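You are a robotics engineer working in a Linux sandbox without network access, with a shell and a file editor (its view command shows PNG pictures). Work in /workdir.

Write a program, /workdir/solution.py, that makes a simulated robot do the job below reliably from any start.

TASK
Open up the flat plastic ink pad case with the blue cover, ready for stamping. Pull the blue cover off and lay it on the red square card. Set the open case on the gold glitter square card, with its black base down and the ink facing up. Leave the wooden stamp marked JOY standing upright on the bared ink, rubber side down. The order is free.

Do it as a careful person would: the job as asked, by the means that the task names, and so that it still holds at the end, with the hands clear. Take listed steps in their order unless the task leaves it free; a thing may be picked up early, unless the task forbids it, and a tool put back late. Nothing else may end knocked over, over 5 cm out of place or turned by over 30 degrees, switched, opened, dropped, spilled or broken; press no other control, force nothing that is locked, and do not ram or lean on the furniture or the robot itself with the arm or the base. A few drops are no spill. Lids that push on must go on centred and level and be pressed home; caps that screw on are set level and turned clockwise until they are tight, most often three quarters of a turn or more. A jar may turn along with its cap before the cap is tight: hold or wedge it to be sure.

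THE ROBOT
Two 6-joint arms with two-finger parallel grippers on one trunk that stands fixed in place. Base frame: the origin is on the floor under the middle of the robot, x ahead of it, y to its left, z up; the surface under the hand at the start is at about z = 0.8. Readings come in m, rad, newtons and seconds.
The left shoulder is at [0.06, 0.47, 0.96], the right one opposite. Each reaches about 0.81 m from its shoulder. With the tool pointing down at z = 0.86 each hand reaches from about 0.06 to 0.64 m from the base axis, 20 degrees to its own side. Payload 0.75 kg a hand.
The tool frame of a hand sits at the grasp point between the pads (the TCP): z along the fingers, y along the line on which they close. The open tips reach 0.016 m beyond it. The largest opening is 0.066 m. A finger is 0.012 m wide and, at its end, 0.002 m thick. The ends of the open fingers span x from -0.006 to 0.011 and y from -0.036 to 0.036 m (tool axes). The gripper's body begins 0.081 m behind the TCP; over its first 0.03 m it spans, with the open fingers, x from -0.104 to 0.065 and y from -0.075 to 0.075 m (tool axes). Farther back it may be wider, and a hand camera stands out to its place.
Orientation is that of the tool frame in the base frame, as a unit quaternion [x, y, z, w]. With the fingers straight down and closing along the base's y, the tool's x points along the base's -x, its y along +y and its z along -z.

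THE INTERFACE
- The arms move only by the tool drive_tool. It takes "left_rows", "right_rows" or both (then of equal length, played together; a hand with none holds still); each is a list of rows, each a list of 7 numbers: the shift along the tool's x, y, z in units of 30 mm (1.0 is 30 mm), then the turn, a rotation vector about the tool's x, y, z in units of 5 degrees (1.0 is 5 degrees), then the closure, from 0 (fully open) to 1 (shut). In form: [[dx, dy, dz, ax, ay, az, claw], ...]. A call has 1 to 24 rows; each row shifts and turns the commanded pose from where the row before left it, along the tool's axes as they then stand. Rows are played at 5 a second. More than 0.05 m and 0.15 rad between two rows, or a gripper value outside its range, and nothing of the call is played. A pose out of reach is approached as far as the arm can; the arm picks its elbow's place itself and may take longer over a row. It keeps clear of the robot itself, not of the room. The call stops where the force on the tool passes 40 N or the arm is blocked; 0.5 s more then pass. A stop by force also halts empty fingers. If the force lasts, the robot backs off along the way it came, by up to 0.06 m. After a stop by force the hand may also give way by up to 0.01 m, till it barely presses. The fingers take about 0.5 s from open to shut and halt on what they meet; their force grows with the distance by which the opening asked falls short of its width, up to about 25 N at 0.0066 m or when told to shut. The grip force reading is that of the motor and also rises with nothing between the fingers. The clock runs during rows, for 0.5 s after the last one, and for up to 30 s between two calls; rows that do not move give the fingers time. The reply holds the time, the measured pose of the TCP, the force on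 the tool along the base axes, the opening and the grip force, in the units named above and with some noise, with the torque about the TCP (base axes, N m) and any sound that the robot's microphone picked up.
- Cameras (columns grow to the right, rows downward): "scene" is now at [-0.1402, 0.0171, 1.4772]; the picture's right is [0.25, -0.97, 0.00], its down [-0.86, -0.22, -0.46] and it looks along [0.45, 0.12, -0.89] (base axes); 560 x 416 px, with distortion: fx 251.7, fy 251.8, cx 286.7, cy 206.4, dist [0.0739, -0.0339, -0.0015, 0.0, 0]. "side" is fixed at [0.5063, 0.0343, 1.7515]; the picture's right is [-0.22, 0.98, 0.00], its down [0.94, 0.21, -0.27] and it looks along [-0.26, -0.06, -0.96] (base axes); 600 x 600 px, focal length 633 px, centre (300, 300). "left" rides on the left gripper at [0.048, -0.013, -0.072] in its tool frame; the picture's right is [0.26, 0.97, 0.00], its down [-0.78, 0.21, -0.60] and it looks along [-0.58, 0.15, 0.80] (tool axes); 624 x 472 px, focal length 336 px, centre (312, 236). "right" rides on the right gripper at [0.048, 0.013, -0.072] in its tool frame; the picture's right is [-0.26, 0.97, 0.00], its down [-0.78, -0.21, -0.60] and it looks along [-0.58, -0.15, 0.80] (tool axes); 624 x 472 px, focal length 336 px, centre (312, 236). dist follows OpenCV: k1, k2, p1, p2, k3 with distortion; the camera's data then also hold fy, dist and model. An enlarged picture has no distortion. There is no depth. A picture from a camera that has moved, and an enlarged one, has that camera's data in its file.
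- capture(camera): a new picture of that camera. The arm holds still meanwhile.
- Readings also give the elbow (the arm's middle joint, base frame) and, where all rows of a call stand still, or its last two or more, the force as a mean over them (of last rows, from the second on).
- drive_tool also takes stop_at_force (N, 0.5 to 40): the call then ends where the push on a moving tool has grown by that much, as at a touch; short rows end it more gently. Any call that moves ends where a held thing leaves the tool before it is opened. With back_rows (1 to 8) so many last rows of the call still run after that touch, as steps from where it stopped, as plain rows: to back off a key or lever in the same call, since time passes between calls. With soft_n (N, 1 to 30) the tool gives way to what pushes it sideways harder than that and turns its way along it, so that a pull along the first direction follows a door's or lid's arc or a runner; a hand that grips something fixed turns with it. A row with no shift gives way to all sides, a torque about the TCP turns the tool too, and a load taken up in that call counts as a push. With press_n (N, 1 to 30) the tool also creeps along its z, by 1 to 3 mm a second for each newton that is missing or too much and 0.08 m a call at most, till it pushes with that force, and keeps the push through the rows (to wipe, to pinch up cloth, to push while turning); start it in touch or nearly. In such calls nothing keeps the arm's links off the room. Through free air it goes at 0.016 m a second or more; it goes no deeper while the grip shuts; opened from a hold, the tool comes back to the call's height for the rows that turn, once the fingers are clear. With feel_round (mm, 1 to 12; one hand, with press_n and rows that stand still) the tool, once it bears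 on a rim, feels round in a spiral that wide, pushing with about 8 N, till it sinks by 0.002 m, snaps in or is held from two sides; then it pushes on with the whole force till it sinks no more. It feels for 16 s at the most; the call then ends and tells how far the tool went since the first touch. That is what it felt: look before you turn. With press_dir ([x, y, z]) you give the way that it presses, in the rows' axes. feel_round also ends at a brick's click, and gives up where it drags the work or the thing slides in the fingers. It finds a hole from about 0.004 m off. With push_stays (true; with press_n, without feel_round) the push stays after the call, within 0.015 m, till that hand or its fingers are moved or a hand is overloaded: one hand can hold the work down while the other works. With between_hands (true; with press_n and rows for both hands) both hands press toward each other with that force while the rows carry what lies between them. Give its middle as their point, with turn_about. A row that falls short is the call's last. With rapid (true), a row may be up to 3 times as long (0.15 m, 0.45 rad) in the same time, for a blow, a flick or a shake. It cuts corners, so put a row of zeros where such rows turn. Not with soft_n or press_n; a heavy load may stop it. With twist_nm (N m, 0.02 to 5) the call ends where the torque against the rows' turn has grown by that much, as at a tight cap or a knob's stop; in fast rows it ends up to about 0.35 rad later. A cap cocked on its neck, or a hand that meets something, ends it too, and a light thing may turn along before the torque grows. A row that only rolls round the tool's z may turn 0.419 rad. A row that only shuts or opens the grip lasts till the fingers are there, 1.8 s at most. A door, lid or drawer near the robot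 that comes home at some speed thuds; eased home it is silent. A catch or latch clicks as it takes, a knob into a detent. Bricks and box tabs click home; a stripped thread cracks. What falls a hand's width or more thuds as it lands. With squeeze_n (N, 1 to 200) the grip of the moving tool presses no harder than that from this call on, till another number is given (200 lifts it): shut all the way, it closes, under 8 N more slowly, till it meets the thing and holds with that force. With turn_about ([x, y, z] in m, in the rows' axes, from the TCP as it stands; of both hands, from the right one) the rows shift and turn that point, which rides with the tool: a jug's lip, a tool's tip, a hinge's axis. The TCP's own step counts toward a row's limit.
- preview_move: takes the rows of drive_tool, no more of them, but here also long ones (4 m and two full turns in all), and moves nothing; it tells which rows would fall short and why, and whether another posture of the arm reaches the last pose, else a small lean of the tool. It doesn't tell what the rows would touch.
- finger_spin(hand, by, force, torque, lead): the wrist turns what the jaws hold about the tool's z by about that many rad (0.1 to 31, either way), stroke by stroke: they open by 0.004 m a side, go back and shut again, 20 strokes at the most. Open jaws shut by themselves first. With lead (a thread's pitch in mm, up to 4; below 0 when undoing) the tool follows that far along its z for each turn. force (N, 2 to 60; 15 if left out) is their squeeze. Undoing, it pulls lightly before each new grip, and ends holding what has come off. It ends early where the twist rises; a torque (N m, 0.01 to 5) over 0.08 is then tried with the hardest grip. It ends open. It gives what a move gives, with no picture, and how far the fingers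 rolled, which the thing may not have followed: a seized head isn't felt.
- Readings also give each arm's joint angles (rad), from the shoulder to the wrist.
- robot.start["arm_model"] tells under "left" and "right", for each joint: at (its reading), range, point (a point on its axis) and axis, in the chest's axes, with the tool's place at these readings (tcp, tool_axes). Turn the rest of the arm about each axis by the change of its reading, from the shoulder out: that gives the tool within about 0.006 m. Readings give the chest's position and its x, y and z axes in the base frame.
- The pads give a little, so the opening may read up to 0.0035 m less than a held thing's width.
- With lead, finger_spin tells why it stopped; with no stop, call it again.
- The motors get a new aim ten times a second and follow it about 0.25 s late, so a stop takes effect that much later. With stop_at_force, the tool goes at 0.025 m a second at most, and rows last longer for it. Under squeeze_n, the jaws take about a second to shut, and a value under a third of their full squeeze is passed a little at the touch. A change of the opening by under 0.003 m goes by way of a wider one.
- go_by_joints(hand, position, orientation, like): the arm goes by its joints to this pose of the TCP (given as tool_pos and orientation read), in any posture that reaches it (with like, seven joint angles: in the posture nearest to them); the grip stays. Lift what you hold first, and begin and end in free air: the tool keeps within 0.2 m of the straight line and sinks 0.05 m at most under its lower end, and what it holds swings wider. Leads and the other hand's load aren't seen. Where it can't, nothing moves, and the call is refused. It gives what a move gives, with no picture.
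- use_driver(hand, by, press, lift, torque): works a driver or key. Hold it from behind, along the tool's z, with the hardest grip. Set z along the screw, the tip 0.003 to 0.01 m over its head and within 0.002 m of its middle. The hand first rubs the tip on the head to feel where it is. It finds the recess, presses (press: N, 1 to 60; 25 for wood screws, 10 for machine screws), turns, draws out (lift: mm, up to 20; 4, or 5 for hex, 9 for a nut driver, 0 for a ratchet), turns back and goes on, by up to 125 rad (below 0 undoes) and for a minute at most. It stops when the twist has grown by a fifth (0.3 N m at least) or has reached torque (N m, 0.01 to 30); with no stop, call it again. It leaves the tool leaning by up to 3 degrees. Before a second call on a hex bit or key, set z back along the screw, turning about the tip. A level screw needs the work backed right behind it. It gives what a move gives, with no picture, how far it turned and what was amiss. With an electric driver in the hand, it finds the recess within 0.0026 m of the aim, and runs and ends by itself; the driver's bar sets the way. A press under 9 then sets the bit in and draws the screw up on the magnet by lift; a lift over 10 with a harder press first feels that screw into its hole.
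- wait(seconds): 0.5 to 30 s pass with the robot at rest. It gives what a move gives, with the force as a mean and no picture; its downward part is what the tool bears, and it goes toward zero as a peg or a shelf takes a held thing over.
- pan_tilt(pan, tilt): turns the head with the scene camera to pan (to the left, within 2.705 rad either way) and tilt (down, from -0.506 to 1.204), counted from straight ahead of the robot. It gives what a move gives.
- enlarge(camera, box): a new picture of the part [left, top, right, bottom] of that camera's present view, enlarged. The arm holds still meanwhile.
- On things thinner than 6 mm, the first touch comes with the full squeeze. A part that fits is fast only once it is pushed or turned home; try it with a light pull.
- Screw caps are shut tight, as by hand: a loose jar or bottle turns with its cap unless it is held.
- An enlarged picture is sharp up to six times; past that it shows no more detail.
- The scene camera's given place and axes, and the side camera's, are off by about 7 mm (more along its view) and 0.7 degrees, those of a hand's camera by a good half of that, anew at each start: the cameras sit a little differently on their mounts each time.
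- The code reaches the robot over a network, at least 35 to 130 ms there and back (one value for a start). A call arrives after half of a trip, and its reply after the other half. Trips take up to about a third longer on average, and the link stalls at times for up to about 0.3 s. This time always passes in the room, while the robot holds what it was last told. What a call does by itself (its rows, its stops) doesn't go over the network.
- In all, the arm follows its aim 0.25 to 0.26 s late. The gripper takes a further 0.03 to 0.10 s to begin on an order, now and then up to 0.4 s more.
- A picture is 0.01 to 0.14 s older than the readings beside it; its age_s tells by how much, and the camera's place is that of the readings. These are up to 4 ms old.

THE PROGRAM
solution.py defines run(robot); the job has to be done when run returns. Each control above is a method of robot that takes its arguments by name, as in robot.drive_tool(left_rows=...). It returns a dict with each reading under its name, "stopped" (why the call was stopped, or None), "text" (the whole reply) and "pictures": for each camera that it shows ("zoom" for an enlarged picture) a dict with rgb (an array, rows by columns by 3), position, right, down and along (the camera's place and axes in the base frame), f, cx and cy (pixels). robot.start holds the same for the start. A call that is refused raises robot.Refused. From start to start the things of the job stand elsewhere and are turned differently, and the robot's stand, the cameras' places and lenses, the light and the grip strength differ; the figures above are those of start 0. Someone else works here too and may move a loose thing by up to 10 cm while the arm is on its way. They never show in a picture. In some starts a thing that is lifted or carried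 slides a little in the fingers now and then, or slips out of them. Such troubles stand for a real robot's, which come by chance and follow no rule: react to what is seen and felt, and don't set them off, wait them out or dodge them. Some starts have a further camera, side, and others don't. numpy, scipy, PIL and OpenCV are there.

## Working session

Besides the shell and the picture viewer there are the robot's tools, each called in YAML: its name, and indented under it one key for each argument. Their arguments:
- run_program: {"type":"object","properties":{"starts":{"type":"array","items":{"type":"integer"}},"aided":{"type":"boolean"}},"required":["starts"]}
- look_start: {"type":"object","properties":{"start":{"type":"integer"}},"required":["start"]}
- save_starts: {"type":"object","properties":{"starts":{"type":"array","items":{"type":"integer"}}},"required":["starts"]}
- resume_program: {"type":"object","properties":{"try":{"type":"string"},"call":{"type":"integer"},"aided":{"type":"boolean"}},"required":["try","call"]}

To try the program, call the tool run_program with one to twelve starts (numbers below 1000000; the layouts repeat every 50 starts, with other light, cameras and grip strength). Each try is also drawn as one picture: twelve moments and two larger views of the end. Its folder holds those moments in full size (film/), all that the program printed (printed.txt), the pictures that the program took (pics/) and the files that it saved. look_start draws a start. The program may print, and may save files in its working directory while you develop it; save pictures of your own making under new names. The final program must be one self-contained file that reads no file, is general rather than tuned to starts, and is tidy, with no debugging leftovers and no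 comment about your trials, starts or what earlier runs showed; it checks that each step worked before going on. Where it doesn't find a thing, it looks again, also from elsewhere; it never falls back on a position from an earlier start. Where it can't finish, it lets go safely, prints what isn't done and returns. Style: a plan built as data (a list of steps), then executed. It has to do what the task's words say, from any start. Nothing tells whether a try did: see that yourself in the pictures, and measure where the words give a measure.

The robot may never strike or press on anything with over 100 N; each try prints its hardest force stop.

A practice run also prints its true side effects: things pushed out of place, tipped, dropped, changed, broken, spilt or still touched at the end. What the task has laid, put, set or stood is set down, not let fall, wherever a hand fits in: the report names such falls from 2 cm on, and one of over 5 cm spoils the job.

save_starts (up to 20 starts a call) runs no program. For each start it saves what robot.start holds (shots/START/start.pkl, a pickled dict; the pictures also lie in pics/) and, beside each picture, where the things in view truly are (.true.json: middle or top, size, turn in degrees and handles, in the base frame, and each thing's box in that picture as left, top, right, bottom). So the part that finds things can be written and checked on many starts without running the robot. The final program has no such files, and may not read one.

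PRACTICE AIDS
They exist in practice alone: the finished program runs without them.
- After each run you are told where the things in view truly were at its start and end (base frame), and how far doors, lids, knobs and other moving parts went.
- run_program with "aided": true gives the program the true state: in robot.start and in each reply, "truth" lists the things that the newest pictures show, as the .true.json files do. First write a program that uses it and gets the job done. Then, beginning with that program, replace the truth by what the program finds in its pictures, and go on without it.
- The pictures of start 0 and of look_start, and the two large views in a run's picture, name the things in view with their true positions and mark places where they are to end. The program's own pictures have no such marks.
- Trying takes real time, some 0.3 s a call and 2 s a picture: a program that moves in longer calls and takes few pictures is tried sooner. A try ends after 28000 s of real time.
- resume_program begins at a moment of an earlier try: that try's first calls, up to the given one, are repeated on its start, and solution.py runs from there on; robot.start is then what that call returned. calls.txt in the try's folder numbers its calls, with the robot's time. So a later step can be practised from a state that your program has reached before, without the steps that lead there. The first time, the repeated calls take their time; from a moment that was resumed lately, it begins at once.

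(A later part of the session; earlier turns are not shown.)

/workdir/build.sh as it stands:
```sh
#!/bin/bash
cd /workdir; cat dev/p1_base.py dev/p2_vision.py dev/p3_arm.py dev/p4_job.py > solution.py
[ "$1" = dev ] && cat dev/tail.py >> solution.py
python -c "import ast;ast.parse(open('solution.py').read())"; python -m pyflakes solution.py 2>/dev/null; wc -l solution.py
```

```bash
cd /workdir; ls runs | tail -5; tail -c 1500 solution.py; echo; cat dev/p2_vision.py
```

```text
041_start39
042_start33
043_start36
044_start33
045_start36
Refused as x: _print('sync', x)
    try: _run(PX)
    finally:
        pickle.dump(PX.log, open('log.pkl', 'wb'))
        T = PX.truth
        if T:
            for a, b in (('blue ink pad lid', 'red square card'), ('blue ink pad', 'gold glitter card'), ('joy stamp', 'blue ink pad')):
                if a in T and b in T: print('RESULT', a, np.round((np.array(T[a]['centre']) - T[b]['centre']) * 1000), 'yaw %.0f' % (wrap((T[a]['yaw'] - T[b]['yaw']) * DEG, np.pi / 2) / DEG), 'tilt', T[a]['tilt'])

_init = Bench.__init__
_cal, _survey = Bench.calibrate, Bench.survey
if True:
    def calibrate(self, arm):
        if self.robot.start['t'] < 1: return _cal(self, arm)
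    def survey(self):
        _survey(self) if (self.robot.start['t'] < 1 or self.last) else prime(self)
    def prime(self):
        T = self.robot.truth; L = self.left
        self.robot.capture(camera='scene'); self.robot.capture(camera='left')
        for th in (PAD, RED, GOLD, STAMP): self.seen[th] = self.last[th] = level(T[TN[th.name]]['centre'], T[TN[th.name]]['yaw'] * DEG)
        v = self.picture('left'); fit, share = locate_fingers(v, L.tool, L.opening, False)
        L.claw = 1.0; L.load = COVER
        L.held = (PULL_COVER.pose).inverse() @ Pose(UP * CASE.mark[2], np.eye(3))
        L.floor = (L.tool @ L.held).p[2] - 0.036
        self.check_load(L)
        print('primed lean', np.degrees(np.arctan2(L.held.inverse().R[2, 0], -L.held.inverse().R[2, 2])))
    Bench.calibrate, Bench.survey = calibrate, survey

# ---------------------------------------------------------------- vision

# Strokes of the stamp's label in mm from its middle, and their width.
LETTERS = [[(-6.3, 6.6), (-6.3, -4.6), (-7.3, -6.2), (-9.6, -6.2), (-10.6, -4.6), (-10.6, -1.5)],
           [(-2.1, -4.8), (-2.1, 4.8), (-1, 6.3), (1.2, 6.3), (2.3, 4.8), (2.3, -4.8), (1.2, -6.3),
            (-1, -6.3), (-2.1, -4.8)],
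           [(6.1, 6.5), (8.3, -0.3), (8.3, -6.5)], [(10.3, 6.5), (8.3, -0.3)]]
LETTER_WIDTH, BORDER_WIDTH = 2.8, 0.8

# Outline of the fingers in the left hand's camera: four corners each, in tool axes, with y counted
# from the jaw's face. The right hand's camera is its mirror image.
FINGERS = np.array([[[14.5, -16.5, -16.6], [8.8, 0.5, 16.9], [-1.2, 0.8, 15.8], [-15.3, -3.1, -20.1]],
                    [[14.6, 15.8, -15.1], [8.6, 0.4, 16.4], [-1.8, 0.5, 16.5], [-16.1, 4.7, -20.8]]]) * MM


@dataclass(frozen=True)
class View:
    """A picture without distortion and the pose of its camera (axes: right, down, along)."""
    rgb: np.ndarray
    camera: Pose
    f: float
    centre: np.ndarray

    @staticmethod
    def of(picture):
        camera = Pose(np.array(picture["position"]), squared([picture[axis] for axis in ("right", "down", "along")]))
        return View(np.asarray(picture["rgb"], np.float32), camera, picture["f"],
                    np.array([picture["cx"], picture["cy"]]) - 0.5)

    def pixels(self, points):
        ray = (points - self.camera.p) @ self.camera.R
        return self.centre + self.f * ray[..., :2] / np.maximum(ray[..., 2:], 1e-3)

    def from_above(self, middle, half, z, step):
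        """The plane at height z as a map (rows along y, columns along x), where it is seen, its grid."""
        xs, ys = (m + np.arange(-h, h, step) for m, h in zip(middle, half))
        grid = np.dstack(np.meshgrid(xs, ys) + (np.full((len(ys), len(xs)), z),))
        uv = self.pixels(grid).astype(np.float32)
        shrink = self.f * step / abs(self.camera.p[2] - z)
        rgb = blur(self.rgb, 0.4 * shrink) if shrink > 1.5 else self.rgb
        seen = ((uv > 0) & (uv < np.array(rgb.shape[1::-1]) - 1)).all(axis=2)
        return cv2.remap(rgb, uv, None, cv2.INTER_LINEAR, borderMode=cv2.BORDER_REPLICATE), seen, grid

    def without(self, thing, pose):
        """The view with a thing blacked out, so that it counts as hiding what is behind it."""
        length, width, height = np.add(thing.size, 0.002)
        corners = np.array(list(product((-length / 2, length / 2), (-width / 2, width / 2), (0, height))))
        outline = cv2.convexHull(np.int32(self.pixels(pose.carry(corners)).round()))
        return replace(self, rgb=cv2.fillConvexPoly(self.rgb.copy(), outline, (0, 0, 0)))


def blur(image, sigma):
    return cv2.GaussianBlur(image, (0, 0), sigma)


def disc(size):
    return cv2.getStructuringElement(cv2.MORPH_ELLIPSE, (size, size))


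def reshaped(mask, operation, size):
    return cv2.morphologyEx(np.uint8(mask), operation, disc(size)) > 0


def pinkness(r, g, b):
    """High on the stamp's rubber, and alike on its wood and the table."""
    return (r - 2 * g + b) / (r + 2 * g + b + 40)


def evidence(rgb, seen, look):
    """For a map in 1 mm steps: 1 where a look shows, -1 where it doesn't, 0 where it may be hidden."""
    r, g, b = np.moveaxis(blur(rgb, 0.8), 2, 0)
    grey = rgb.mean(axis=2)
    wood = seen & (r > 1.15 * b) & (grey > 45)
    if wood.sum() < 100:
        return np.zeros(seen.shape, np.float32)
    blue = reshaped((b - r > 0.22 * (b + r + 20)) & (b - g > 0.1 * (b + g + 20)), cv2.MORPH_CLOSE, 13)
    hidden = blue | (grey < 0.42 * np.median(grey[wood]))
    pink = pinkness(r, g, b) - np.median(pinkness(r, g, b)[wood])
    if look == "red":
        shows = r - g > 0.3 * (r + g + 20)
    elif look == "rubber":
        shows = pink > 0.08
    elif look == "foam":
        stripe = cv2.morphologyEx((b - r) / (b + r + 20), cv2.MORPH_TOPHAT, disc(9)) > 0.05
        shows = reshaped(stripe & reshaped(pink > 0.02, cv2.MORPH_DILATE, 7) & ~hidden, cv2.MORPH_DILATE, 5)
    elif look == "gold":
        yellow = blur((g - b) / (g + b + 20), 1.2)
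        sparkle = np.abs(blur(grey, 0.6) - blur(grey, 2.0)) / (blur(grey, 2.0) + 10)
        sparkle = cv2.medianBlur(np.uint8(np.minimum(blur(sparkle, 1.0) * 1000, 255)), 7) / 1000
        shows = (yellow - np.median(yellow[wood]) + 3 * sparkle > 0.2) & (sparkle > 0.012) & (yellow > 0.1)
        shows &= r - g < 0.3 * (r + g + 20)
        glare = reshaped(g > min(225, 1.5 * np.median(g[wood])), cv2.MORPH_CLOSE, 9)
        fringe = reshaped(blue, cv2.MORPH_DILATE, 5)
        hidden = reshaped((hidden | glare | fringe) & ~shows, cv2.MORPH_DILATE, 5)
        shows = reshaped(shows | hidden | ~seen, cv2.MORPH_ERODE, 5) & ~hidden
    else:
        count, patches = cv2.connectedComponents(np.uint8(blue & seen))
        strokes = reshaped(blue, cv2.MORPH_ERODE, 5) & (cv2.morphologyEx(r, cv2.MORPH_TOPHAT, disc(9)) > 0.3 * b)
        lettered = (np.bincount(patches[strokes], minlength=count) > 80)[patches]
        # Cover and ink are the same blue, and one patch where the cover has fallen onto the case.
        shows = blue & (lettered & reshaped(strokes, cv2.MORPH_DILATE, 33) if look == "cover" else ~lettered)
        hidden |= reshaped(blue, cv2.MORPH_CLOSE, 35)
    return np.float32(np.where(shows, 1, np.where(hidden, 0, -1)) * seen)


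def rectangle_kernels(length, width, yaw, step):
    """Weights of a turned rectangle and of a band around it."""
    reach = int((np.hypot(length, width) / 2 + 0.012) / step)
    x, y = np.meshgrid(*[np.arange(-reach, reach + 1) * step] * 2)
    out = np.maximum(np.abs(x * np.cos(yaw) + y * np.sin(yaw)) - length / 2,
                     np.abs(y * np.cos(yaw) - x * np.sin(yaw)) - width / 2)
    inside = np.clip(0.5 - out / step, 0, 1)
    band = np.clip(0.5 - (out - 0.008) / step, 0, 1) - inside
    return np.float32(inside / inside.sum()), np.float32(band / band.sum())


def match_colour(view, thing, middle, half, floor, expected):
    """The place of a coloured mark that most of the picture speaks for and little against, with a score.

    A mark that is partly hidden fits in several ways: of these, the one nearest the expected pose wins.
    """
    length, width, low, high, _ = thing.mark
    rgb, seen, grid = view.from_above(middle, np.add(half, 0.06), floor + (low + high) / 2, MM)
    votes = evidence(rgb, seen, thing.look)
    allowed = (np.abs(grid[..., :2] - middle) <= half).all(axis=2)
    nearness = np.exp(-np.square((grid - expected.p)[..., :2] / 0.025).sum(axis=2)) if expected else 0 * votes
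    best = (0.0, None)
    for step, yaws in ((2, np.arange(0, thing.symmetry, 4 * DEG)), (1, np.arange(-3, 4) * DEG)):
        pro, contra = (blur(np.maximum(sign * votes, 0), 0.4 * step)[::step, ::step] for sign in (1, -1))
        best, yaws = (0.0, None), yaws + (best[1].yaw if best[1] else 0)
        for yaw in yaws:
            inside, band = rectangle_kernels(length, width, yaw, step * MM)
            shown, missing, framed, spilt = (cv2.filter2D(image, -1, kernel, borderType=cv2.BORDER_CONSTANT)
                                             for kernel in (inside, band) for image in
                                             ((pro, contra) if kernel is inside else (contra, pro)))
            score = (shown + framed / 2 - missing - spilt / 2) / 1.5
            score *= allowed[::step, ::step] & (shown > 0.12) & (spilt < 0.45)
            score *= missing < 0.25 * shown + 0.04 + 0.05 * nearness[::step, ::step]
            if expected:
                alignment = np.exp(-(wrap(yaw - expected.yaw, thing.symmetry) / 0.3) ** 2)
                score *= 1 + 0.3 * alignment * nearness[::step, ::step]
            at = np.unravel_index(score.argmax(), score.shape)
            if score[at] > best[0]:
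                best = (score[at], level(grid[::step, ::step][at], yaw, floor))
        if best[1] is None:
            break
    return best


def match_foam(view, thing, middle, half, floor, expected):
    """A stamp on its side, by the grey stripe of foam between its wood and its rubber."""
    def rubber_ahead(pose):
        line = np.linspace((0.0028, -0.02, thing.mark[3]), (0.0028, 0.02, thing.mark[3]), 40)
        column, row = view.pixels(pose.carry(line)).T
        return pinkness(*(map_coordinates(view.rgb[..., c], [row, column], order=1) for c in range(3))).mean()

    score, stripe = match_colour(view, thing, middle, half, floor, expected)
    return score, stripe and ahead(max(stripe, stripe.turned(np.pi), key=rubber_ahead), -0.009)


def detail(image):
    """An image without its broad shading and glare."""
    return image - blur(image, 4)


def label_template():
    """The stamp's top in 1 mm steps: light wood, dark letters and border."""
    image = np.full((290, 490), 255, np.uint8)
    length, width = STAMP.mark[0] / MM / 2, STAMP.mark[1] / MM / 2
    border = [(-length, -width), (length, -width), (length, width), (-length, width), (-length, -width)]
    for line, thickness in [(stroke, LETTER_WIDTH) for stroke in LETTERS] + [(border, BORDER_WIDTH)]:
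        cv2.polylines(image, [np.int32(np.array(line) * 10 + (245, 145))], False, 0, int(thickness * 10))
    return detail(blur(np.float32(cv2.resize(image, (49, 29), interpolation=cv2.INTER_AREA)), 0.9))


def match_label(view, thing, middle, half, floor, expected):
    """The place where the label fits best, among dark spots on wood and where it is expected, with a score."""
    rgb, seen, grid = view.from_above(middle, np.add(half, 0.03), floor + thing.mark[3], MM)
    grey = blur(rgb.mean(axis=2), 0.7)
    smooth = blur(rgb, 8)
    wooden = (smooth[..., 0] > 1.15 * smooth[..., 2]) | (smooth[..., 0] > np.maximum(smooth[..., 2], 180))
    likely = seen & wooden & (np.abs(grid[..., :2] - middle) <= half).all(axis=2)
    letters = (blur(grey, 14) - blur(grey, 5)) / (blur(grey, 14) + 10) * likely
    peaks = np.argwhere((letters == cv2.dilate(letters, np.ones((15, 15)))) & (letters > 0.03))
    image, template, best = detail(grey), label_template(), (0.0, None)
    spots = sorted(peaks, key=lambda at: -letters[tuple(at)])[:25]
    if expected:
        spots += list(np.argwhere(np.abs(grid - expected.p)[..., :2].max(axis=2) < 0.6 * MM)[:1])
    for row, column in spots:
        for yaw in np.arange(0, 360, 4) * DEG:
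            axes = about_up(yaw)[:2, :2]
            onto_map = np.c_[axes, np.array([column, row]) - axes @ (33, 23)]
            patch = cv2.warpAffine(image, onto_map, (67, 47), flags=cv2.INTER_LINEAR | cv2.WARP_INVERSE_MAP)
            _, score, _, corner = cv2.minMaxLoc(cv2.matchTemplate(patch, template, cv2.TM_CCOEFF_NORMED))
            if score > best[0]:
                best = (score, level(grid[row, column, :2] + axes @ np.subtract(corner, 9) * MM, yaw, floor))
    return best


def slab_points(length, width, low, high, radius):
    """Points on a rounded slab whose hull is its outline from any side."""
    bevel = min(0.0015, (high - low) / 4)
    rings = [(low, 0.0), (high - bevel, 0.0), (high - 0.3 * bevel, 0.3 * bevel), (high, bevel)]
    return np.array([[sx * (length / 2 - radius + (radius - inset) * np.cos(angle)),
                      sy * (width / 2 - radius + (radius - inset) * np.sin(angle)), z]
                     for sx in (-1, 1) for sy in (-1, 1) for z, inset in rings
                     for angle in np.linspace(0, np.pi / 2, 4)])


def sample_outline(corners, pixels):
    """Points along a chain of corners, some four pixels apart, and their normals in the picture."""
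    points, normals = [], []
    for a, b, way in zip(corners, corners[1:], np.diff(pixels, axis=0)):
        count = int(np.linalg.norm(way) / 4)
        if count >= 4:
            points.append(a + np.outer((np.arange(1, count - 1) + 0.5) / count, b - a))
            normals.append(np.tile([way[1], -way[0]] / np.linalg.norm(way), (count - 2, 1)))
    if not points:
        return np.zeros((0, 3)), np.zeros((0, 2))
    return np.vstack(points), np.vstack(normals)


def find_edges(image, pixels, normals, reach, line):
    """Along each normal: how far off the strongest fall (or dark line) lies, and how strong it is."""
    offsets = np.arange(-reach - 3, reach + 3.01, 0.5)
    at = pixels[:, None] + offsets[:, None] * normals[:, None]
    profile = map_coordinates(image, [at[..., 1], at[..., 0]], order=1, cval=np.nan)
    if line:
        response = np.minimum(profile[:, :-8], profile[:, 8:]) - profile[:, 4:-4]
    else:
        response = profile[:, 2:-6] - profile[:, 6:-2]
    response, offsets = np.nan_to_num(response), offsets[4:-4]
    strength = response.max(axis=1)
    close = np.abs(offsets - offsets[response.argmax(axis=1), None]) <= 2
    weight = np.maximum(response - 0.5 * strength[:, None], 0) * close + 1e-9
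    return (weight * offsets).sum(axis=1) / weight.sum(axis=1), strength


def fit_outline(view, image, outline, pose, slack, reaches, line=False):
    """Shift and turn a pose till its outline lies on the image's edges; slack bounds the six changes.

    outline(pose) gives points in the pose's axes and their normals. Returns the pose and the share
    of the outline that the picture confirms.
    """
    def moved(change):
        return Pose(pose.p + change[:3], rotation(change[3:]) @ pose.R)

    change, share = np.zeros(6), 0.0
    for reach in reaches:
        points, normals = outline(moved(change))
        if len(points) < 12:
            return pose, 0.0
        pixels = view.pixels(moved(change).carry(points))
        offset, strength = find_edges(image, pixels, normals, reach, line)
        clear = strength > max(5.0, 0.15 * np.percentile(strength, 80))
        slopes = np.array([((view.pixels(moved(change + nudge).carry(points)) - pixels) * normals).sum(axis=1)
                           for nudge in np.eye(6) * 1e-5]).T / 1e-5
        step, prior = np.zeros(6), 1 / np.square(slack)
        for scale in np.geomspace(reach, max(0.5, reach / 6), 6):
            weight = clear / (1 + ((offset - slopes @ step) / scale) ** 2) ** 2 / (2 + reach) * 2
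            step = np.linalg.solve(slopes.T @ (slopes * weight[:, None]) + np.diag(prior),
                                   slopes.T @ (weight * offset) - prior * change)
        change = change + step
        share = np.mean(clear & (np.abs(offset - slopes @ step) < 1.0))
    return moved(change), share


def refine(view, thing, pose, slack):
    """The exact pose of a thing, from the outline of its mark, and the share of it that was seen."""
    r, g, b = np.moveaxis(blur(view.rgb, 0.7), 2, 0)
    image = {"cover": b - r, "ink": np.minimum(b - r, 0), "red": r - g, "label": (r + g) / 2}.get(thing.look)
    if image is None:
        return pose, 0.0
    image[reshaped(~view.rgb.any(axis=2), cv2.MORPH_DILATE, 5)] = np.nan
    model = np.vstack([slab_points(*slab) for slab in (thing.mark, thing.foot) if slab])

    def outline(guess):
        pixels = view.pixels(guess.carry(model))
        hull = cv2.convexHull(np.float32(pixels), returnPoints=False)[:, 0]
        hull = np.append(hull, hull[0])
        return sample_outline(model[hull], pixels[hull])

    scale = view.f * MM / np.linalg.norm(view.camera.p - pose.p)
    wide = max(4.0, scale * (3 if thing.look == "label" else 7))
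    return fit_outline(view, image, outline, pose, np.array(slack), (wide, wide, wide / 2, 3, 2, 2),
                       line=thing.look == "label")


def locate_fingers(view, tool, opening, mirrored):
    """Where the tool is as its camera sees it, given where it is read, and the share of outline seen."""
    fingers = FINGERS + np.array([[[0, -0.5, 0]], [[0, 0.5, 0]]]) * opening
    fingers = [fingers[0, ::-1], fingers[1]]
    if mirrored:
        fingers = [finger[::-1] * (1, -1, 1) for finger in fingers]

    def outline(guess):
        parts = [sample_outline(finger[::-1], view.pixels(guess.carry(finger[::-1]))) for finger in fingers]
        return tuple(np.vstack(part) for part in zip(*parts))

    image = -blur(np.minimum(view.rgb.mean(axis=2), 130), 0.7)
    return fit_outline(view, image, outline, tool, np.array([0.005] * 3 + [0.004] * 3), (30, 24, 12, 6, 3, 2))


# How far a fit may shift (x, y, z) and turn (about x, y, z) from where it begins.
ANYHOW = (0.02, 0.02, 0.02, 0.1, 0.1, 0.2)
LEVEL = (0.005, 0.005, 0.004, 0.002, 0.002, 0.05)
ON_THE_TABLE = (0.005, 0.005, 0.0001, 0.001, 0.001, 0.05)


def locate(view, thing, middle, half, floor, expected, slack):
    """A score and the pose (or None) of a thing that rests at height floor within half of middle.

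    Its outline makes the pose exact, and backs a weak match that lies where the thing is expected.
    """
    match, least = {"label": (match_label, 0.64), "foam": (match_foam, 0.6),
                    "rubber": (match_colour, 0.76)}.get(thing.look, (match_colour, 0.2))
    score, pose = match(view, thing, np.asarray(middle[:2]), np.broadcast_to(half, 2), floor, expected)
    if score < 0.65 * least:
        return 0.0, None
    exact, share = refine(view, thing, pose, slack)
    if share < 0.7 and expected and apart(pose, expected) < 0.04:
        second, its_share = refine(view, thing, at_height(expected, floor), slack)
        if its_share > share + 0.15:
            exact, share = second, its_share
    if score > least or share > 0.7 and expected and apart(exact, expected) < 0.06:
        return score, exact if share > 0.35 else pose
    return 0.0, None


def overview(views, last):
    """Where the things are in these (view, middle, half), given where they were last."""
    def find(thing, among):
        fits = [(*locate(view, thing, middle, half, TABLE, last.get(thing), ON_THE_TABLE), view.camera.p)
                for view, middle, half in among]
        return max(fits, key=lambda fit: fit[0], default=(0.0, None, None))[1:]

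    seen, eyes, rest = {}, {}, views
    for thing in (STAMP, *((COVER, PAD) if PAD in last else (PAD, COVER)), RED, GOLD):
        seen[thing], eyes[thing] = find(thing, rest)
        if seen[thing] and thing in (STAMP, COVER):
            rest = [(view.without(thing, seen[thing]), middle, half) for view, middle, half in rest]
    if not seen[STAMP]:
        near = [(view, middle, half) for view, middle, half in views
                if STAMP not in last or apart(level(middle, 0), last[STAMP]) < 0.35]
        for thing in (ON_SIDE, ON_BACK):
            seen[thing], eyes[thing] = find(thing, near)
        # Seen aslant the two look alike, but on its back the foam lies nearer than the rubber.
        if seen[ON_SIDE] and seen[ON_BACK]:
            rubber_first = seen[ON_SIDE].R[:, 0] @ (eyes[ON_SIDE] - seen[ON_SIDE].p) > 0
            seen[ON_BACK if rubber_first else ON_SIDE] = None
    for stamp in STAMPS:
        if seen.get(stamp) and seen[PAD]:
            ray = eyes[stamp] - seen[stamp].p - UP * stamp.size[2]
            on_ink = seen[stamp].shifted(ray / ray[2] * PAD.size[2])
            if apart(on_ink, seen[PAD]) < 0.035:
                seen[stamp] = on_ink
    if seen[COVER] and not seen[PAD] and (PAD not in last or apart(seen[COVER], last[PAD]) < 0.04):
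        seen[CASE], seen[COVER] = find(CASE, views)[0], None
    return {thing: pose for thing, pose in seen.items() if pose}
```

View /workdir/runs/045_start36/film.png

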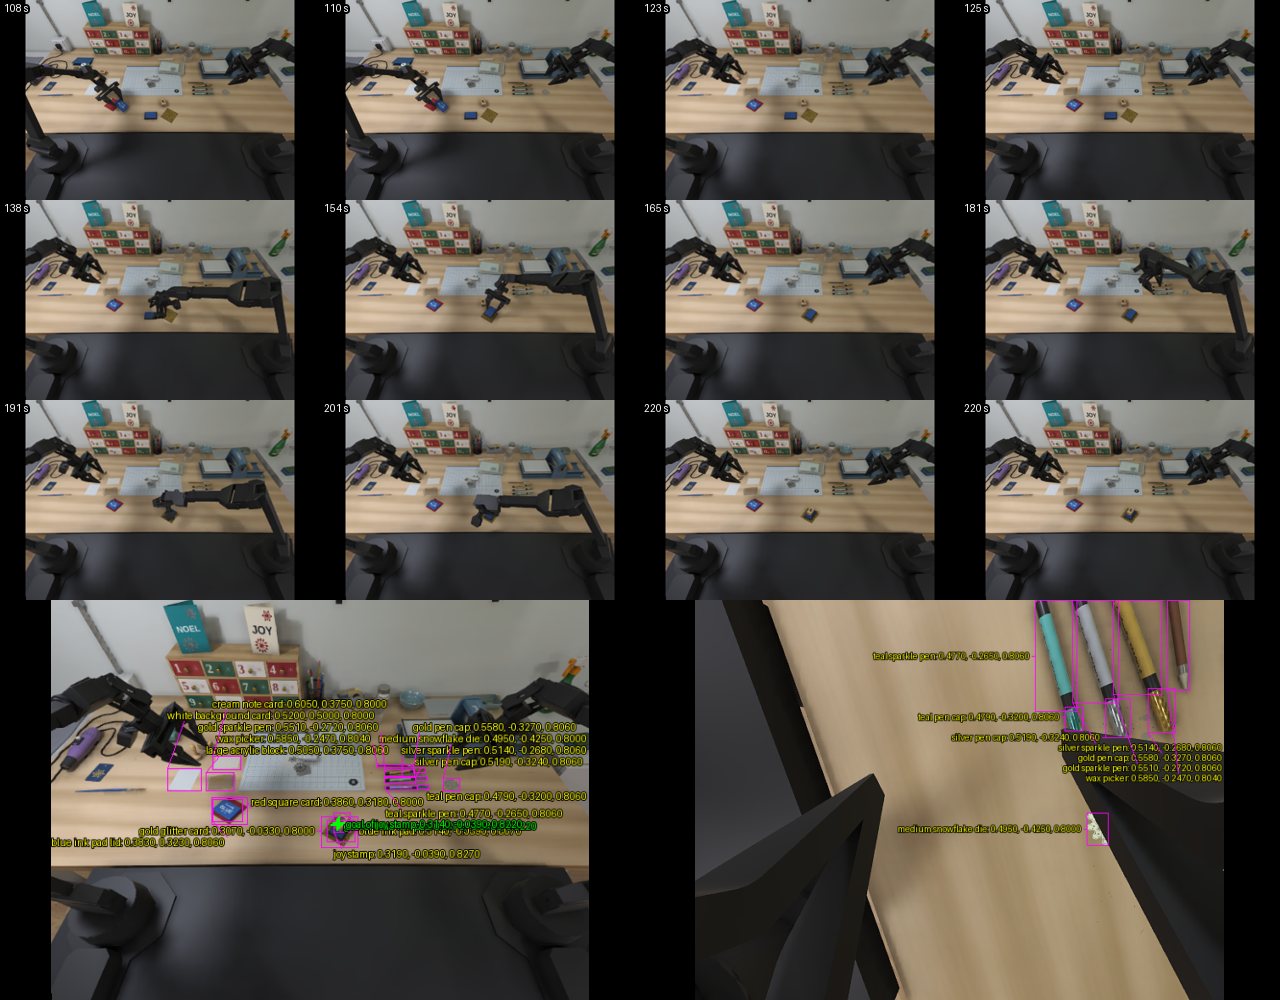

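```bash
cd /workdir; ./build.sh dev; grep -c primed solution.py
```

```text
1212 solution.py
0
```

run_program:
  starts: [333,336,334,325,327,302,311,318]
  aided: true

```text
start 333: the program ran to its end; ended at 236 s after 195 calls; force stops 0; side effects: none; picture: runs/046_start333/film.png
truly, at the start (base frame, m): blue ink pad middle [0.47, 0.07, 0.807], turned -90.0 degrees; red square card middle [0.35, 0.239, 0.8], turned -129.0 degrees; gold glitter card middle [0.34, -0.097, 0.8], turned 15.0 degrees; joy stamp middle [0.411, -0.251, 0.813], turned 166.0 degrees; blue ink pad lid middle [0.47, 0.07, 0.812], turned -90.0 degrees; teal sparkle pen middle [0.527, -0.314, 0.806], turned 92.0 degrees; teal pen cap middle [0.529, -0.37, 0.806], turned 92.0 degrees; silver sparkle pen middle [0.564, -0.318, 0.806], turned 95.0 degrees; silver pen cap middle [0.569, -0.374, 0.806], turned 95.0 degrees; gold sparkle pen middle [0.601, -0.322, 0.806], turned 98.0 degrees; small acrylic block middle [0.612, 0.042, 0.809], turned -75.0 degrees; gold pen cap middle [0.608, -0.377, 0.806], turned 98.0 degrees; medium snowflake die middle [0.545, -0.475, 0.8], turned -90.0 degrees; medium silver snowflake middle [0.627, 0.053, 0.804], turned -88.0 degrees; wax picker middle [0.635, -0.297, 0.804], turned -3.0 degrees; large acrylic block middle [0.555, 0.325, 0.806], turned -82.0 degrees
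truly, at the end (base frame, m): blue ink pad middle [0.339, -0.092, 0.807], turned -75.0 degrees; red square card middle [0.35, 0.239, 0.8], turned -129.0 degrees; gold glitter card middle [0.341, -0.096, 0.8], turned 15.0 degrees; joy stamp middle [0.338, -0.091, 0.827], turned 105.0 degrees; blue ink pad lid middle [0.35, 0.238, 0.806], turned -129.0 degrees; teal sparkle pen middle [0.527, -0.314, 0.806], turned 92.0 degrees; teal pen cap middle [0.529, -0.37, 0.806], turned 92.0 degrees; large acrylic block middle [0.555, 0.325, 0.806], turned -82.0 degrees; silver sparkle pen middle [0.564, -0.318, 0.806], turned 95.0 degrees; silver pen cap middle [0.569, -0.374, 0.806], turned 95.0 degrees; gold sparkle pen middle [0.601, -0.322, 0.806], turned 98.0 degrees; medium snowflake die middle [0.545, -0.475, 0.8], turned -90.0 degrees; gold pen cap middle [0.608, -0.377, 0.806], turned 98.0 degrees; white background card middle [0.57, 0.45, 0.8], turned -94.0 degrees; wax picker middle [0.635, -0.297, 0.804], turned -3.0 degrees; cream note card middle [0.655, 0.325, 0.8], turned -87.0 degrees
Step: bring the closed case within reach of both hands
Step: pull the blue cover off
Step: lay the cover on the red card
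Step: set the open case on the gold card
Trouble: stopped in row 1 (right hand): the held thing left the tool; the commanded pose is now the measured one; the open case has left the right hand
Step: set the open case on the gold card
Step: stand the JOY stamp on the ink
All done.
RESULT blue ink pad lid [ 0. -1.  6.] yaw 0 tilt 0
RESULT blue ink pad [-2.  4.  7.] yaw 0 tilt 0
RESULT joy stamp [-1.  1. 20.] yaw 0 tilt 0

start 336: the program ran to its end; ended at 221 s after 170 calls; force stops 0; side effects: none; picture: runs/046_start336/film.png
truly, at the start (base frame, m): blue ink pad middle [0.42, 0.12, 0.807], turned -90.0 degrees; red square card middle [0.391, 0.329, 0.8], turned 58.0 degrees; gold glitter card middle [0.308, -0.032, 0.8], turned 146.0 degrees; joy stamp middle [0.395, 0.007, 0.813], turned 14.0 degrees; blue ink pad lid middle [0.42, 0.12, 0.812], turned -90.0 degrees; teal sparkle pen middle [0.477, -0.265, 0.806], turned 92.0 degrees; silver sparkle pen middle [0.514, -0.268, 0.806], turned 95.0 degrees; teal pen cap middle [0.479, -0.32, 0.806], turned 92.0 degrees; gold sparkle pen middle [0.551, -0.272, 0.806], turned 98.0 degrees; silver pen cap middle [0.519, -0.324, 0.806], turned 95.0 degrees; wax picker middle [0.585, -0.247, 0.804], turned -3.0 degrees; small acrylic block middle [0.562, 0.092, 0.809], turned -75.0 degrees; medium silver snowflake middle [0.577, 0.102, 0.804], turned -88.0 degrees; gold pen cap middle [0.558, -0.327, 0.806], turned 98.0 degrees; large acrylic block middle [0.505, 0.375, 0.806], turned -82.0 degrees; glue nozzle middle [0.617, 0.112, 0.816], turned -5.0 degrees
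truly, at the end (base frame, m): blue ink pad middle [0.314, -0.037, 0.807], turned -35.0 degrees; red square card middle [0.391, 0.329, 0.8], turned 58.0 degrees; gold glitter card middle [0.309, -0.032, 0.8], turned 146.0 degrees; joy stamp middle [0.316, -0.038, 0.827], turned -34.0 degrees; blue ink pad lid middle [0.39, 0.328, 0.806], turned -122.0 degrees; teal pen cap middle [0.479, -0.32, 0.806], turned 92.0 degrees; teal sparkle pen middle [0.477, -0.265, 0.806], turned 92.0 degrees; silver pen cap middle [0.519, -0.324, 0.806], turned 95.0 degrees; silver sparkle pen middle [0.514, -0.268, 0.806], turned 95.0 degrees; large acrylic block middle [0.505, 0.375, 0.806], turned -82.0 degrees; medium snowflake die middle [0.495, -0.425, 0.8], turned -90.0 degrees; gold pen cap middle [0.558, -0.327, 0.806], turned 98.0 degrees; gold sparkle pen middle [0.551, -0.272, 0.806], turned 98.0 degrees; wax picker middle [0.585, -0.247, 0.804], turned -3.0 degrees; white background card middle [0.52, 0.5, 0.8], turned -94.0 degrees; cream note card middle [0.605, 0.375, 0.8], turned -87.0 degrees
truly, parts that move: die press crank turns from 0 (shut) to 1440 (open) degrees: 0 at the start, 0 to 0 on the way, 0 at the end
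Step: bring the closed case within reach of both hands
Step: pull the blue cover off
Step: lay the cover on the red card
Step: set the open case on the gold card
Step: stand the JOY stamp on the ink
All done.
RESULT blue ink pad lid [-1. -1.  6.] yaw 0 tilt 0
RESULT blue ink pad [ 5. -5.  7.] yaw -1 tilt 0
RESULT joy stamp [ 2. -1. 20.] yaw 1 tilt 0

start 334: the program ran to its end; ended at 282 s after 219 calls; force stops 0; side effects: none; picture: runs/046_start334/film.png
truly, at the start (base frame, m): blue ink pad middle [0.42, 0.07, 0.807], turned -90.0 degrees; red square card middle [0.303, 0.267, 0.8], turned 0.0 degrees; gold glitter card middle [0.362, -0.041, 0.8], turned -140.0 degrees; joy stamp middle [0.419, -0.297, 0.813], turned 15.0 degrees; blue ink pad lid middle [0.42, 0.07, 0.812], turned -90.0 degrees; teal pen cap middle [0.479, -0.37, 0.806], turned 92.0 degrees; teal sparkle pen middle [0.477, -0.314, 0.806], turned 92.0 degrees; silver pen cap middle [0.519, -0.374, 0.806], turned 95.0 degrees; silver sparkle pen middle [0.514, -0.318, 0.806], turned 95.0 degrees; medium snowflake die middle [0.495, -0.475, 0.8], turned -90.0 degrees; gold pen cap middle [0.558, -0.377, 0.806], turned 98.0 degrees; small acrylic block middle [0.562, 0.042, 0.809], turned -75.0 degrees; gold sparkle pen middle [0.551, -0.322, 0.806], turned 98.0 degrees; medium silver snowflake middle [0.577, 0.053, 0.804], turned -88.0 degrees; wax picker middle [0.585, -0.297, 0.804], turned -3.0 degrees; die press crank middle [0.597, -0.595, 0.926], turned to 0.0 degrees (shut 0.0, open 1440.0)
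truly, at the end (base frame, m): blue ink pad middle [0.361, -0.041, 0.807], turned -51.0 degrees; red square card middle [0.303, 0.267, 0.8], turned 0.0 degrees; gold glitter card middle [0.36, -0.042, 0.8], turned -140.0 degrees; joy stamp middle [0.362, -0.037, 0.827], turned -51.0 degrees; teal sparkle pen middle [0.477, -0.314, 0.806], turned 92.0 degrees; blue ink pad lid middle [0.306, 0.267, 0.806], turned -89.0 degrees; large acrylic block middle [0.505, 0.325, 0.806], turned -82.0 degrees; teal pen cap middle [0.479, -0.37, 0.806], turned 92.0 degrees; silver sparkle pen middle [0.514, -0.318, 0.806], turned 95.0 degrees; silver pen cap middle [0.519, -0.374, 0.806], turned 95.0 degrees; gold sparkle pen middle [0.551, -0.322, 0.806], turned 98.0 degrees; white background card middle [0.52, 0.45, 0.8], turned -94.0 degrees; gold pen cap middle [0.558, -0.377, 0.806], turned 98.0 degrees; medium snowflake die middle [0.495, -0.475, 0.8], turned -90.0 degrees; wax picker middle [0.585, -0.297, 0.804], turned -3.0 degrees; cream note card middle [0.605, 0.325, 0.8], turned -87.0 degrees
truly, parts that move: die press crank turns from 0 (shut) to 1440 (open) degrees: 0 at the start, 0 to 0 on the way, 0 at the end
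Step: pull the blue cover off
Step: lay the cover on the red card
Step: set the open case on the gold card
Trouble: stopped in row 3 (right hand): the held thing left the tool; the commanded pose is now the measured one; the open case has left the right hand
Step: set the open case on the gold card
Trouble: stopped in row 4 (right hand): the held thing left the tool; the commanded pose is now the measured one; the open case has left the right hand
Step: set the open case on the gold card
Trouble: stopped in row 9 (right hand): the held thing left the tool; the commanded pose is now the measured one; the open case has left the right hand
Step: set the open case on the gold card
Trouble: stopped in row 7 (right hand): the held thing left the tool; the commanded pose is now the measured one; the open case has left the right hand
Step: set the open case on the gold card
Trouble: stopped in row 2 (right hand): the held thing left the tool; the commanded pose is now the measured one; the open case has left the right hand
Step: stand the JOY stamp on the ink
All done.
RESULT blue ink pad lid [3. 0. 6.] yaw 1 tilt 0
RESULT blue ink pad [1. 1. 7.] yaw -1 tilt 0
RESULT joy stamp [ 1.  4. 20.] yaw 0 tilt 0

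start 325: the program ran to its end; ended at 209 s after 169 calls; force stops 0; side effects: none; picture: runs/046_start325/film.png
truly, at the start (base frame, m): blue ink pad middle [0.47, 0.07, 0.807], turned -90.0 degrees; red square card middle [0.368, 0.288, 0.8], turned -87.0 degrees; gold glitter card middle [0.356, -0.048, 0.8], turned 120.0 degrees; joy stamp middle [0.338, -0.16, 0.813], turned -46.0 degrees; blue ink pad lid middle [0.47, 0.07, 0.812], turned -90.0 degrees; teal sparkle pen middle [0.527, -0.315, 0.806], turned 92.0 degrees; small acrylic block middle [0.612, 0.042, 0.809], turned -75.0 degrees; large acrylic block middle [0.555, 0.325, 0.806], turned -82.0 degrees; medium silver snowflake middle [0.627, 0.052, 0.804], turned -88.0 degrees; silver sparkle pen middle [0.564, -0.318, 0.806], turned 95.0 degrees; teal pen cap middle [0.529, -0.37, 0.806], turned 92.0 degrees; glue nozzle middle [0.667, 0.062, 0.816], turned -5.0 degrees; small silver snowflake middle [0.669, 0.083, 0.804], turned -67.0 degrees; gold sparkle pen middle [0.601, -0.322, 0.806], turned 98.0 degrees; fine-tip glue bottle middle [0.664, 0.022, 0.816], turned -5.0 degrees; white card panel middle [0.668, 0.045, 0.804], turned -129.0 degrees
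truly, at the end (base frame, m): blue ink pad middle [0.355, -0.048, 0.807], turned -59.0 degrees; red square card middle [0.368, 0.288, 0.8], turned -87.0 degrees; gold glitter card middle [0.356, -0.048, 0.8], turned 120.0 degrees; joy stamp middle [0.355, -0.047, 0.827], turned -58.0 degrees; blue ink pad lid middle [0.369, 0.284, 0.806], turned -87.0 degrees; teal sparkle pen middle [0.527, -0.315, 0.806], turned 92.0 degrees; teal pen cap middle [0.529, -0.37, 0.806], turned 92.0 degrees; large acrylic block middle [0.555, 0.325, 0.806], turned -82.0 degrees; silver sparkle pen middle [0.564, -0.318, 0.806], turned 95.0 degrees; silver pen cap middle [0.569, -0.374, 0.806], turned 95.0 degrees; gold sparkle pen middle [0.601, -0.322, 0.806], turned 98.0 degrees; medium snowflake die middle [0.545, -0.475, 0.8], turned -90.0 degrees; white background card middle [0.57, 0.45, 0.8], turned -94.0 degrees; gold pen cap middle [0.608, -0.377, 0.806], turned 98.0 degrees; wax picker middle [0.635, -0.297, 0.804], turned -3.0 degrees; cream note card middle [0.655, 0.325, 0.8], turned -87.0 degrees
Step: bring the closed case within reach of both hands
Step: pull the blue cover off
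Step: lay the cover on the red card
Step: set the open case on the gold card
Step: stand the JOY stamp on the ink
All done.
RESULT blue ink pad lid [ 1. -4.  6.] yaw 0 tilt 0
RESULT blue ink pad [-1.  0.  7.] yaw 1 tilt 0
RESULT joy stamp [ 0.  1. 20.] yaw 1 tilt 0

start 327: the program ran to its end; ended at 153 s after 138 calls; force stops 0; side effects: none; picture: runs/046_start327/film.png
truly, at the start (base frame, m): blue ink pad middle [0.42, 0.02, 0.807], turned -90.0 degrees; red square card middle [0.362, 0.213, 0.8], turned 158.0 degrees; gold glitter card middle [0.305, -0.205, 0.8], turned -139.0 degrees; joy stamp middle [0.347, -0.109, 0.813], turned 125.0 degrees; blue ink pad lid middle [0.42, 0.02, 0.812], turned -90.0 degrees; teal sparkle pen middle [0.477, -0.365, 0.806], turned 92.0 degrees; silver sparkle pen middle [0.514, -0.368, 0.806], turned 95.0 degrees; teal pen cap middle [0.479, -0.42, 0.806], turned 92.0 degrees; gold sparkle pen middle [0.551, -0.372, 0.806], turned 98.0 degrees; silver pen cap middle [0.519, -0.424, 0.806], turned 95.0 degrees; wax picker middle [0.585, -0.347, 0.804], turned -3.0 degrees; small acrylic block middle [0.562, -0.008, 0.809], turned -75.0 degrees; gold pen cap middle [0.558, -0.427, 0.806], turned 98.0 degrees; medium silver snowflake middle [0.577, 0.002, 0.804], turned -88.0 degrees; fine-tip glue bottle middle [0.614, -0.028, 0.816], turned -5.0 degrees; medium snowflake die middle [0.495, -0.525, 0.8], turned -90.0 degrees
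truly, at the end (base frame, m): blue ink pad middle [0.304, -0.203, 0.807], turned -50.0 degrees; red square card middle [0.362, 0.213, 0.8], turned 158.0 degrees; gold glitter card middle [0.305, -0.204, 0.8], turned -139.0 degrees; joy stamp middle [0.303, -0.202, 0.827], turned 129.0 degrees; teal sparkle pen middle [0.477, -0.365, 0.806], turned 92.0 degrees; silver sparkle pen middle [0.514, -0.368, 0.806], turned 95.0 degrees; teal pen cap middle [0.479, -0.42, 0.806], turned 92.0 degrees; blue ink pad lid middle [0.363, 0.214, 0.806], turned -112.0 degrees; large acrylic block middle [0.505, 0.275, 0.806], turned -82.0 degrees; silver pen cap middle [0.519, -0.424, 0.806], turned 95.0 degrees; gold sparkle pen middle [0.551, -0.372, 0.806], turned 98.0 degrees; white background card middle [0.52, 0.4, 0.8], turned -94.0 degrees; red stopper pin middle [0.548, -0.245, 0.802], turned -165.0 degrees; gold pen cap middle [0.558, -0.427, 0.806], turned 98.0 degrees; wax picker middle [0.585, -0.347, 0.804], turned -3.0 degrees; medium snowflake die middle [0.495, -0.525, 0.8], turned -90.0 degrees
Step: pull the blue cover off
Step: lay the cover on the red card
Step: set the open case on the gold card
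Step: stand the JOY stamp on the ink
All done.
RESULT blue ink pad lid [1. 1. 6.] yaw 0 tilt 0
RESULT blue ink pad [-1.  1.  7.] yaw -1 tilt 0
RESULT joy stamp [-1.  1. 20.] yaw -1 tilt 0

start 302: the program ran to its end; ended at 176 s after 138 calls; force stops 0; side effects: none; picture: runs/046_start302/film.png
truly, at the start (base frame, m): blue ink pad middle [0.42, 0.07, 0.807], turned -90.0 degrees; red square card middle [0.305, 0.23, 0.8], turned 24.0 degrees; gold glitter card middle [0.387, -0.061, 0.8], turned -83.0 degrees; joy stamp middle [0.298, -0.122, 0.813], turned -169.0 degrees; blue ink pad lid middle [0.42, 0.07, 0.812], turned -90.0 degrees; small acrylic block middle [0.562, 0.042, 0.809], turned -75.0 degrees; large acrylic block middle [0.505, 0.325, 0.806], turned -82.0 degrees; medium silver snowflake middle [0.577, 0.052, 0.804], turned -88.0 degrees; teal sparkle pen middle [0.477, -0.315, 0.806], turned 92.0 degrees; glue nozzle middle [0.617, 0.062, 0.816], turned -5.0 degrees; silver sparkle pen middle [0.514, -0.318, 0.806], turned 95.0 degrees; small silver snowflake middle [0.619, 0.083, 0.804], turned -67.0 degrees; fine-tip glue bottle middle [0.614, 0.022, 0.816], turned -5.0 degrees; white card panel middle [0.618, 0.045, 0.804], turned -129.0 degrees; teal pen cap middle [0.479, -0.37, 0.806], turned 92.0 degrees; grid paper pad middle [0.624, 0.039, 0.802], turned -90.0 degrees
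truly, at the end (base frame, m): blue ink pad middle [0.388, -0.059, 0.807], turned -85.0 degrees; red square card middle [0.305, 0.23, 0.8], turned 25.0 degrees; gold glitter card middle [0.387, -0.061, 0.8], turned -83.0 degrees; joy stamp middle [0.389, -0.056, 0.827], turned 95.0 degrees; teal sparkle pen middle [0.477, -0.315, 0.806], turned 92.0 degrees; teal pen cap middle [0.479, -0.37, 0.806], turned 92.0 degrees; large acrylic block middle [0.505, 0.325, 0.806], turned -82.0 degrees; blue ink pad lid middle [0.308, 0.228, 0.806], turned -155.0 degrees; silver sparkle pen middle [0.514, -0.318, 0.806], turned 95.0 degrees; silver pen cap middle [0.519, -0.374, 0.806], turned 95.0 degrees; gold sparkle pen middle [0.551, -0.322, 0.806], turned 98.0 degrees; gold pen cap middle [0.558, -0.377, 0.806], turned 98.0 degrees; white background card middle [0.52, 0.45, 0.8], turned -94.0 degrees; medium snowflake die middle [0.495, -0.475, 0.8], turned -90.0 degrees; wax picker middle [0.585, -0.297, 0.804], turned -3.0 degrees; red stopper pin middle [0.548, -0.195, 0.802], turned -165.0 degrees
Step: pull the blue cover off
Step: lay the cover on the red card
Step: set the open case on the gold card
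Step: stand the JOY stamp on the ink
All done.
RESULT blue ink pad lid [ 3. -2.  6.] yaw 0 tilt 0
RESULT blue ink pad [1. 2. 7.] yaw -2 tilt 0
RESULT joy stamp [ 1.  3. 20.] yaw 0 tilt 0

start 311: the program ran to its end; ended at 250 s after 198 calls; force stops 0; side effects: none; picture: runs/046_start311/film.png
truly, at the start (base frame, m): blue ink pad middle [0.47, 0.12, 0.807], turned -90.0 degrees; red square card middle [0.346, 0.274, 0.8], turned -42.0 degrees; gold glitter card middle [0.467, -0.097, 0.8], turned 8.0 degrees; joy stamp middle [0.358, -0.058, 0.813], turned 8.0 degrees; blue ink pad lid middle [0.47, 0.12, 0.812], turned -90.0 degrees; teal sparkle pen middle [0.527, -0.264, 0.806], turned 92.0 degrees; small acrylic block middle [0.612, 0.092, 0.809], turned -75.0 degrees; large acrylic block middle [0.555, 0.375, 0.806], turned -82.0 degrees; medium silver snowflake middle [0.627, 0.103, 0.804], turned -88.0 degrees; silver sparkle pen middle [0.564, -0.268, 0.806], turned 95.0 degrees; teal pen cap middle [0.529, -0.32, 0.806], turned 92.0 degrees; glue nozzle middle [0.667, 0.112, 0.816], turned -5.0 degrees; small silver snowflake middle [0.669, 0.133, 0.804], turned -67.0 degrees; fine-tip glue bottle middle [0.664, 0.072, 0.816], turned -5.0 degrees; white card panel middle [0.668, 0.095, 0.804], turned -129.0 degrees; gold sparkle pen middle [0.601, -0.272, 0.806], turned 98.0 degrees
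truly, at the end (base frame, m): blue ink pad middle [0.468, -0.095, 0.807], turned -81.0 degrees; red square card middle [0.347, 0.273, 0.8], turned -42.0 degrees; gold glitter card middle [0.467, -0.097, 0.8], turned 8.0 degrees; joy stamp middle [0.468, -0.092, 0.827], turned -80.0 degrees; blue ink pad lid middle [0.341, 0.274, 0.806], turned -132.0 degrees; teal pen cap middle [0.529, -0.32, 0.806], turned 92.0 degrees; large acrylic block middle [0.555, 0.375, 0.806], turned -82.0 degrees; teal sparkle pen middle [0.527, -0.264, 0.806], turned 92.0 degrees; silver pen cap middle [0.569, -0.324, 0.806], turned 95.0 degrees; medium snowflake die middle [0.545, -0.425, 0.8], turned -90.0 degrees; silver sparkle pen middle [0.564, -0.268, 0.806], turned 95.0 degrees; gold pen cap middle [0.608, -0.327, 0.806], turned 98.0 degrees; gold sparkle pen middle [0.601, -0.272, 0.806], turned 98.0 degrees; white background card middle [0.57, 0.5, 0.8], turned -94.0 degrees; wax picker middle [0.635, -0.247, 0.804], turned -3.0 degrees; cream note card middle [0.655, 0.375, 0.8], turned -87.0 degrees
Step: bring the closed case within reach of both hands
Step: pull the blue cover off
Step: lay the cover on the red card
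Step: set the open case on the gold card
Trouble: stopped in row 4 (right hand): the held thing left the tool; the commanded pose is now the measured one; the open case has left the right hand
Step: set the open case on the gold card
Step: stand the JOY stamp on the ink
All done.
RESULT blue ink pad lid [-6.  1.  6.] yaw 0 tilt 0
RESULT blue ink pad [1. 2. 7.] yaw 1 tilt 0
RESULT joy stamp [ 0.  3. 20.] yaw 1 tilt 0

start 318: the program ran to its end; ended at 183 s after 153 calls; force stops 0; side effects: none; picture: runs/046_start318/film.png
truly, at the start (base frame, m): blue ink pad middle [0.42, 0.07, 0.807], turned -90.0 degrees; red square card middle [0.344, 0.261, 0.8], turned -23.0 degrees; gold glitter card middle [0.36, -0.043, 0.8], turned 163.0 degrees; joy stamp middle [0.394, -0.154, 0.813], turned 94.0 degrees; blue ink pad lid middle [0.42, 0.07, 0.812], turned -90.0 degrees; small acrylic block middle [0.562, 0.042, 0.809], turned -75.0 degrees; teal sparkle pen middle [0.477, -0.315, 0.806], turned 92.0 degrees; medium silver snowflake middle [0.577, 0.052, 0.804], turned -88.0 degrees; silver sparkle pen middle [0.514, -0.318, 0.806], turned 95.0 degrees; glue nozzle middle [0.617, 0.062, 0.816], turned -5.0 degrees; teal pen cap middle [0.479, -0.37, 0.806], turned 92.0 degrees; fine-tip glue bottle middle [0.614, 0.022, 0.816], turned -5.0 degrees; gold sparkle pen middle [0.551, -0.322, 0.806], turned 98.0 degrees; small silver snowflake middle [0.619, 0.083, 0.804], turned -67.0 degrees; white card panel middle [0.618, 0.045, 0.804], turned -129.0 degrees; grid paper pad middle [0.624, 0.039, 0.802], turned -90.0 degrees
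truly, at the end (base frame, m): blue ink pad middle [0.366, -0.046, 0.807], turned -110.0 degrees; red square card middle [0.344, 0.261, 0.8], turned -23.0 degrees; gold glitter card middle [0.36, -0.042, 0.8], turned 163.0 degrees; joy stamp middle [0.373, -0.046, 0.827], turned 70.0 degrees; blue ink pad lid middle [0.344, 0.26, 0.806], turned -112.0 degrees; teal sparkle pen middle [0.477, -0.315, 0.806], turned 92.0 degrees; teal pen cap middle [0.479, -0.37, 0.806], turned 92.0 degrees; large acrylic block middle [0.505, 0.325, 0.806], turned -82.0 degrees; silver sparkle pen middle [0.514, -0.318, 0.806], turned 95.0 degrees; silver pen cap middle [0.519, -0.374, 0.806], turned 95.0 degrees; gold sparkle pen middle [0.551, -0.322, 0.806], turned 98.0 degrees; gold pen cap middle [0.558, -0.377, 0.806], turned 98.0 degrees; white background card middle [0.52, 0.45, 0.8], turned -94.0 degrees; medium snowflake die middle [0.495, -0.475, 0.8], turned -90.0 degrees; wax picker middle [0.585, -0.297, 0.804], turned -3.0 degrees; red stopper pin middle [0.548, -0.195, 0.802], turned -165.0 degrees
Step: bring the closed case within reach of both hands
Trouble: stopped in row 5 (left hand): the held thing left the tool; the commanded pose is now the measured one; the closed case has left the left hand
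Step: pull the blue cover off
Step: lay the cover on the red card
Step: set the open case on the gold card
Step: stand the JOY stamp on the ink
All done.
RESULT blue ink pad lid [ 0. -1.  6.] yaw 1 tilt 0
RESULT blue ink pad [ 6. -4.  7.] yaw -3 tilt 0
RESULT joy stamp [ 7.  0. 20.] yaw 0 tilt 0
```

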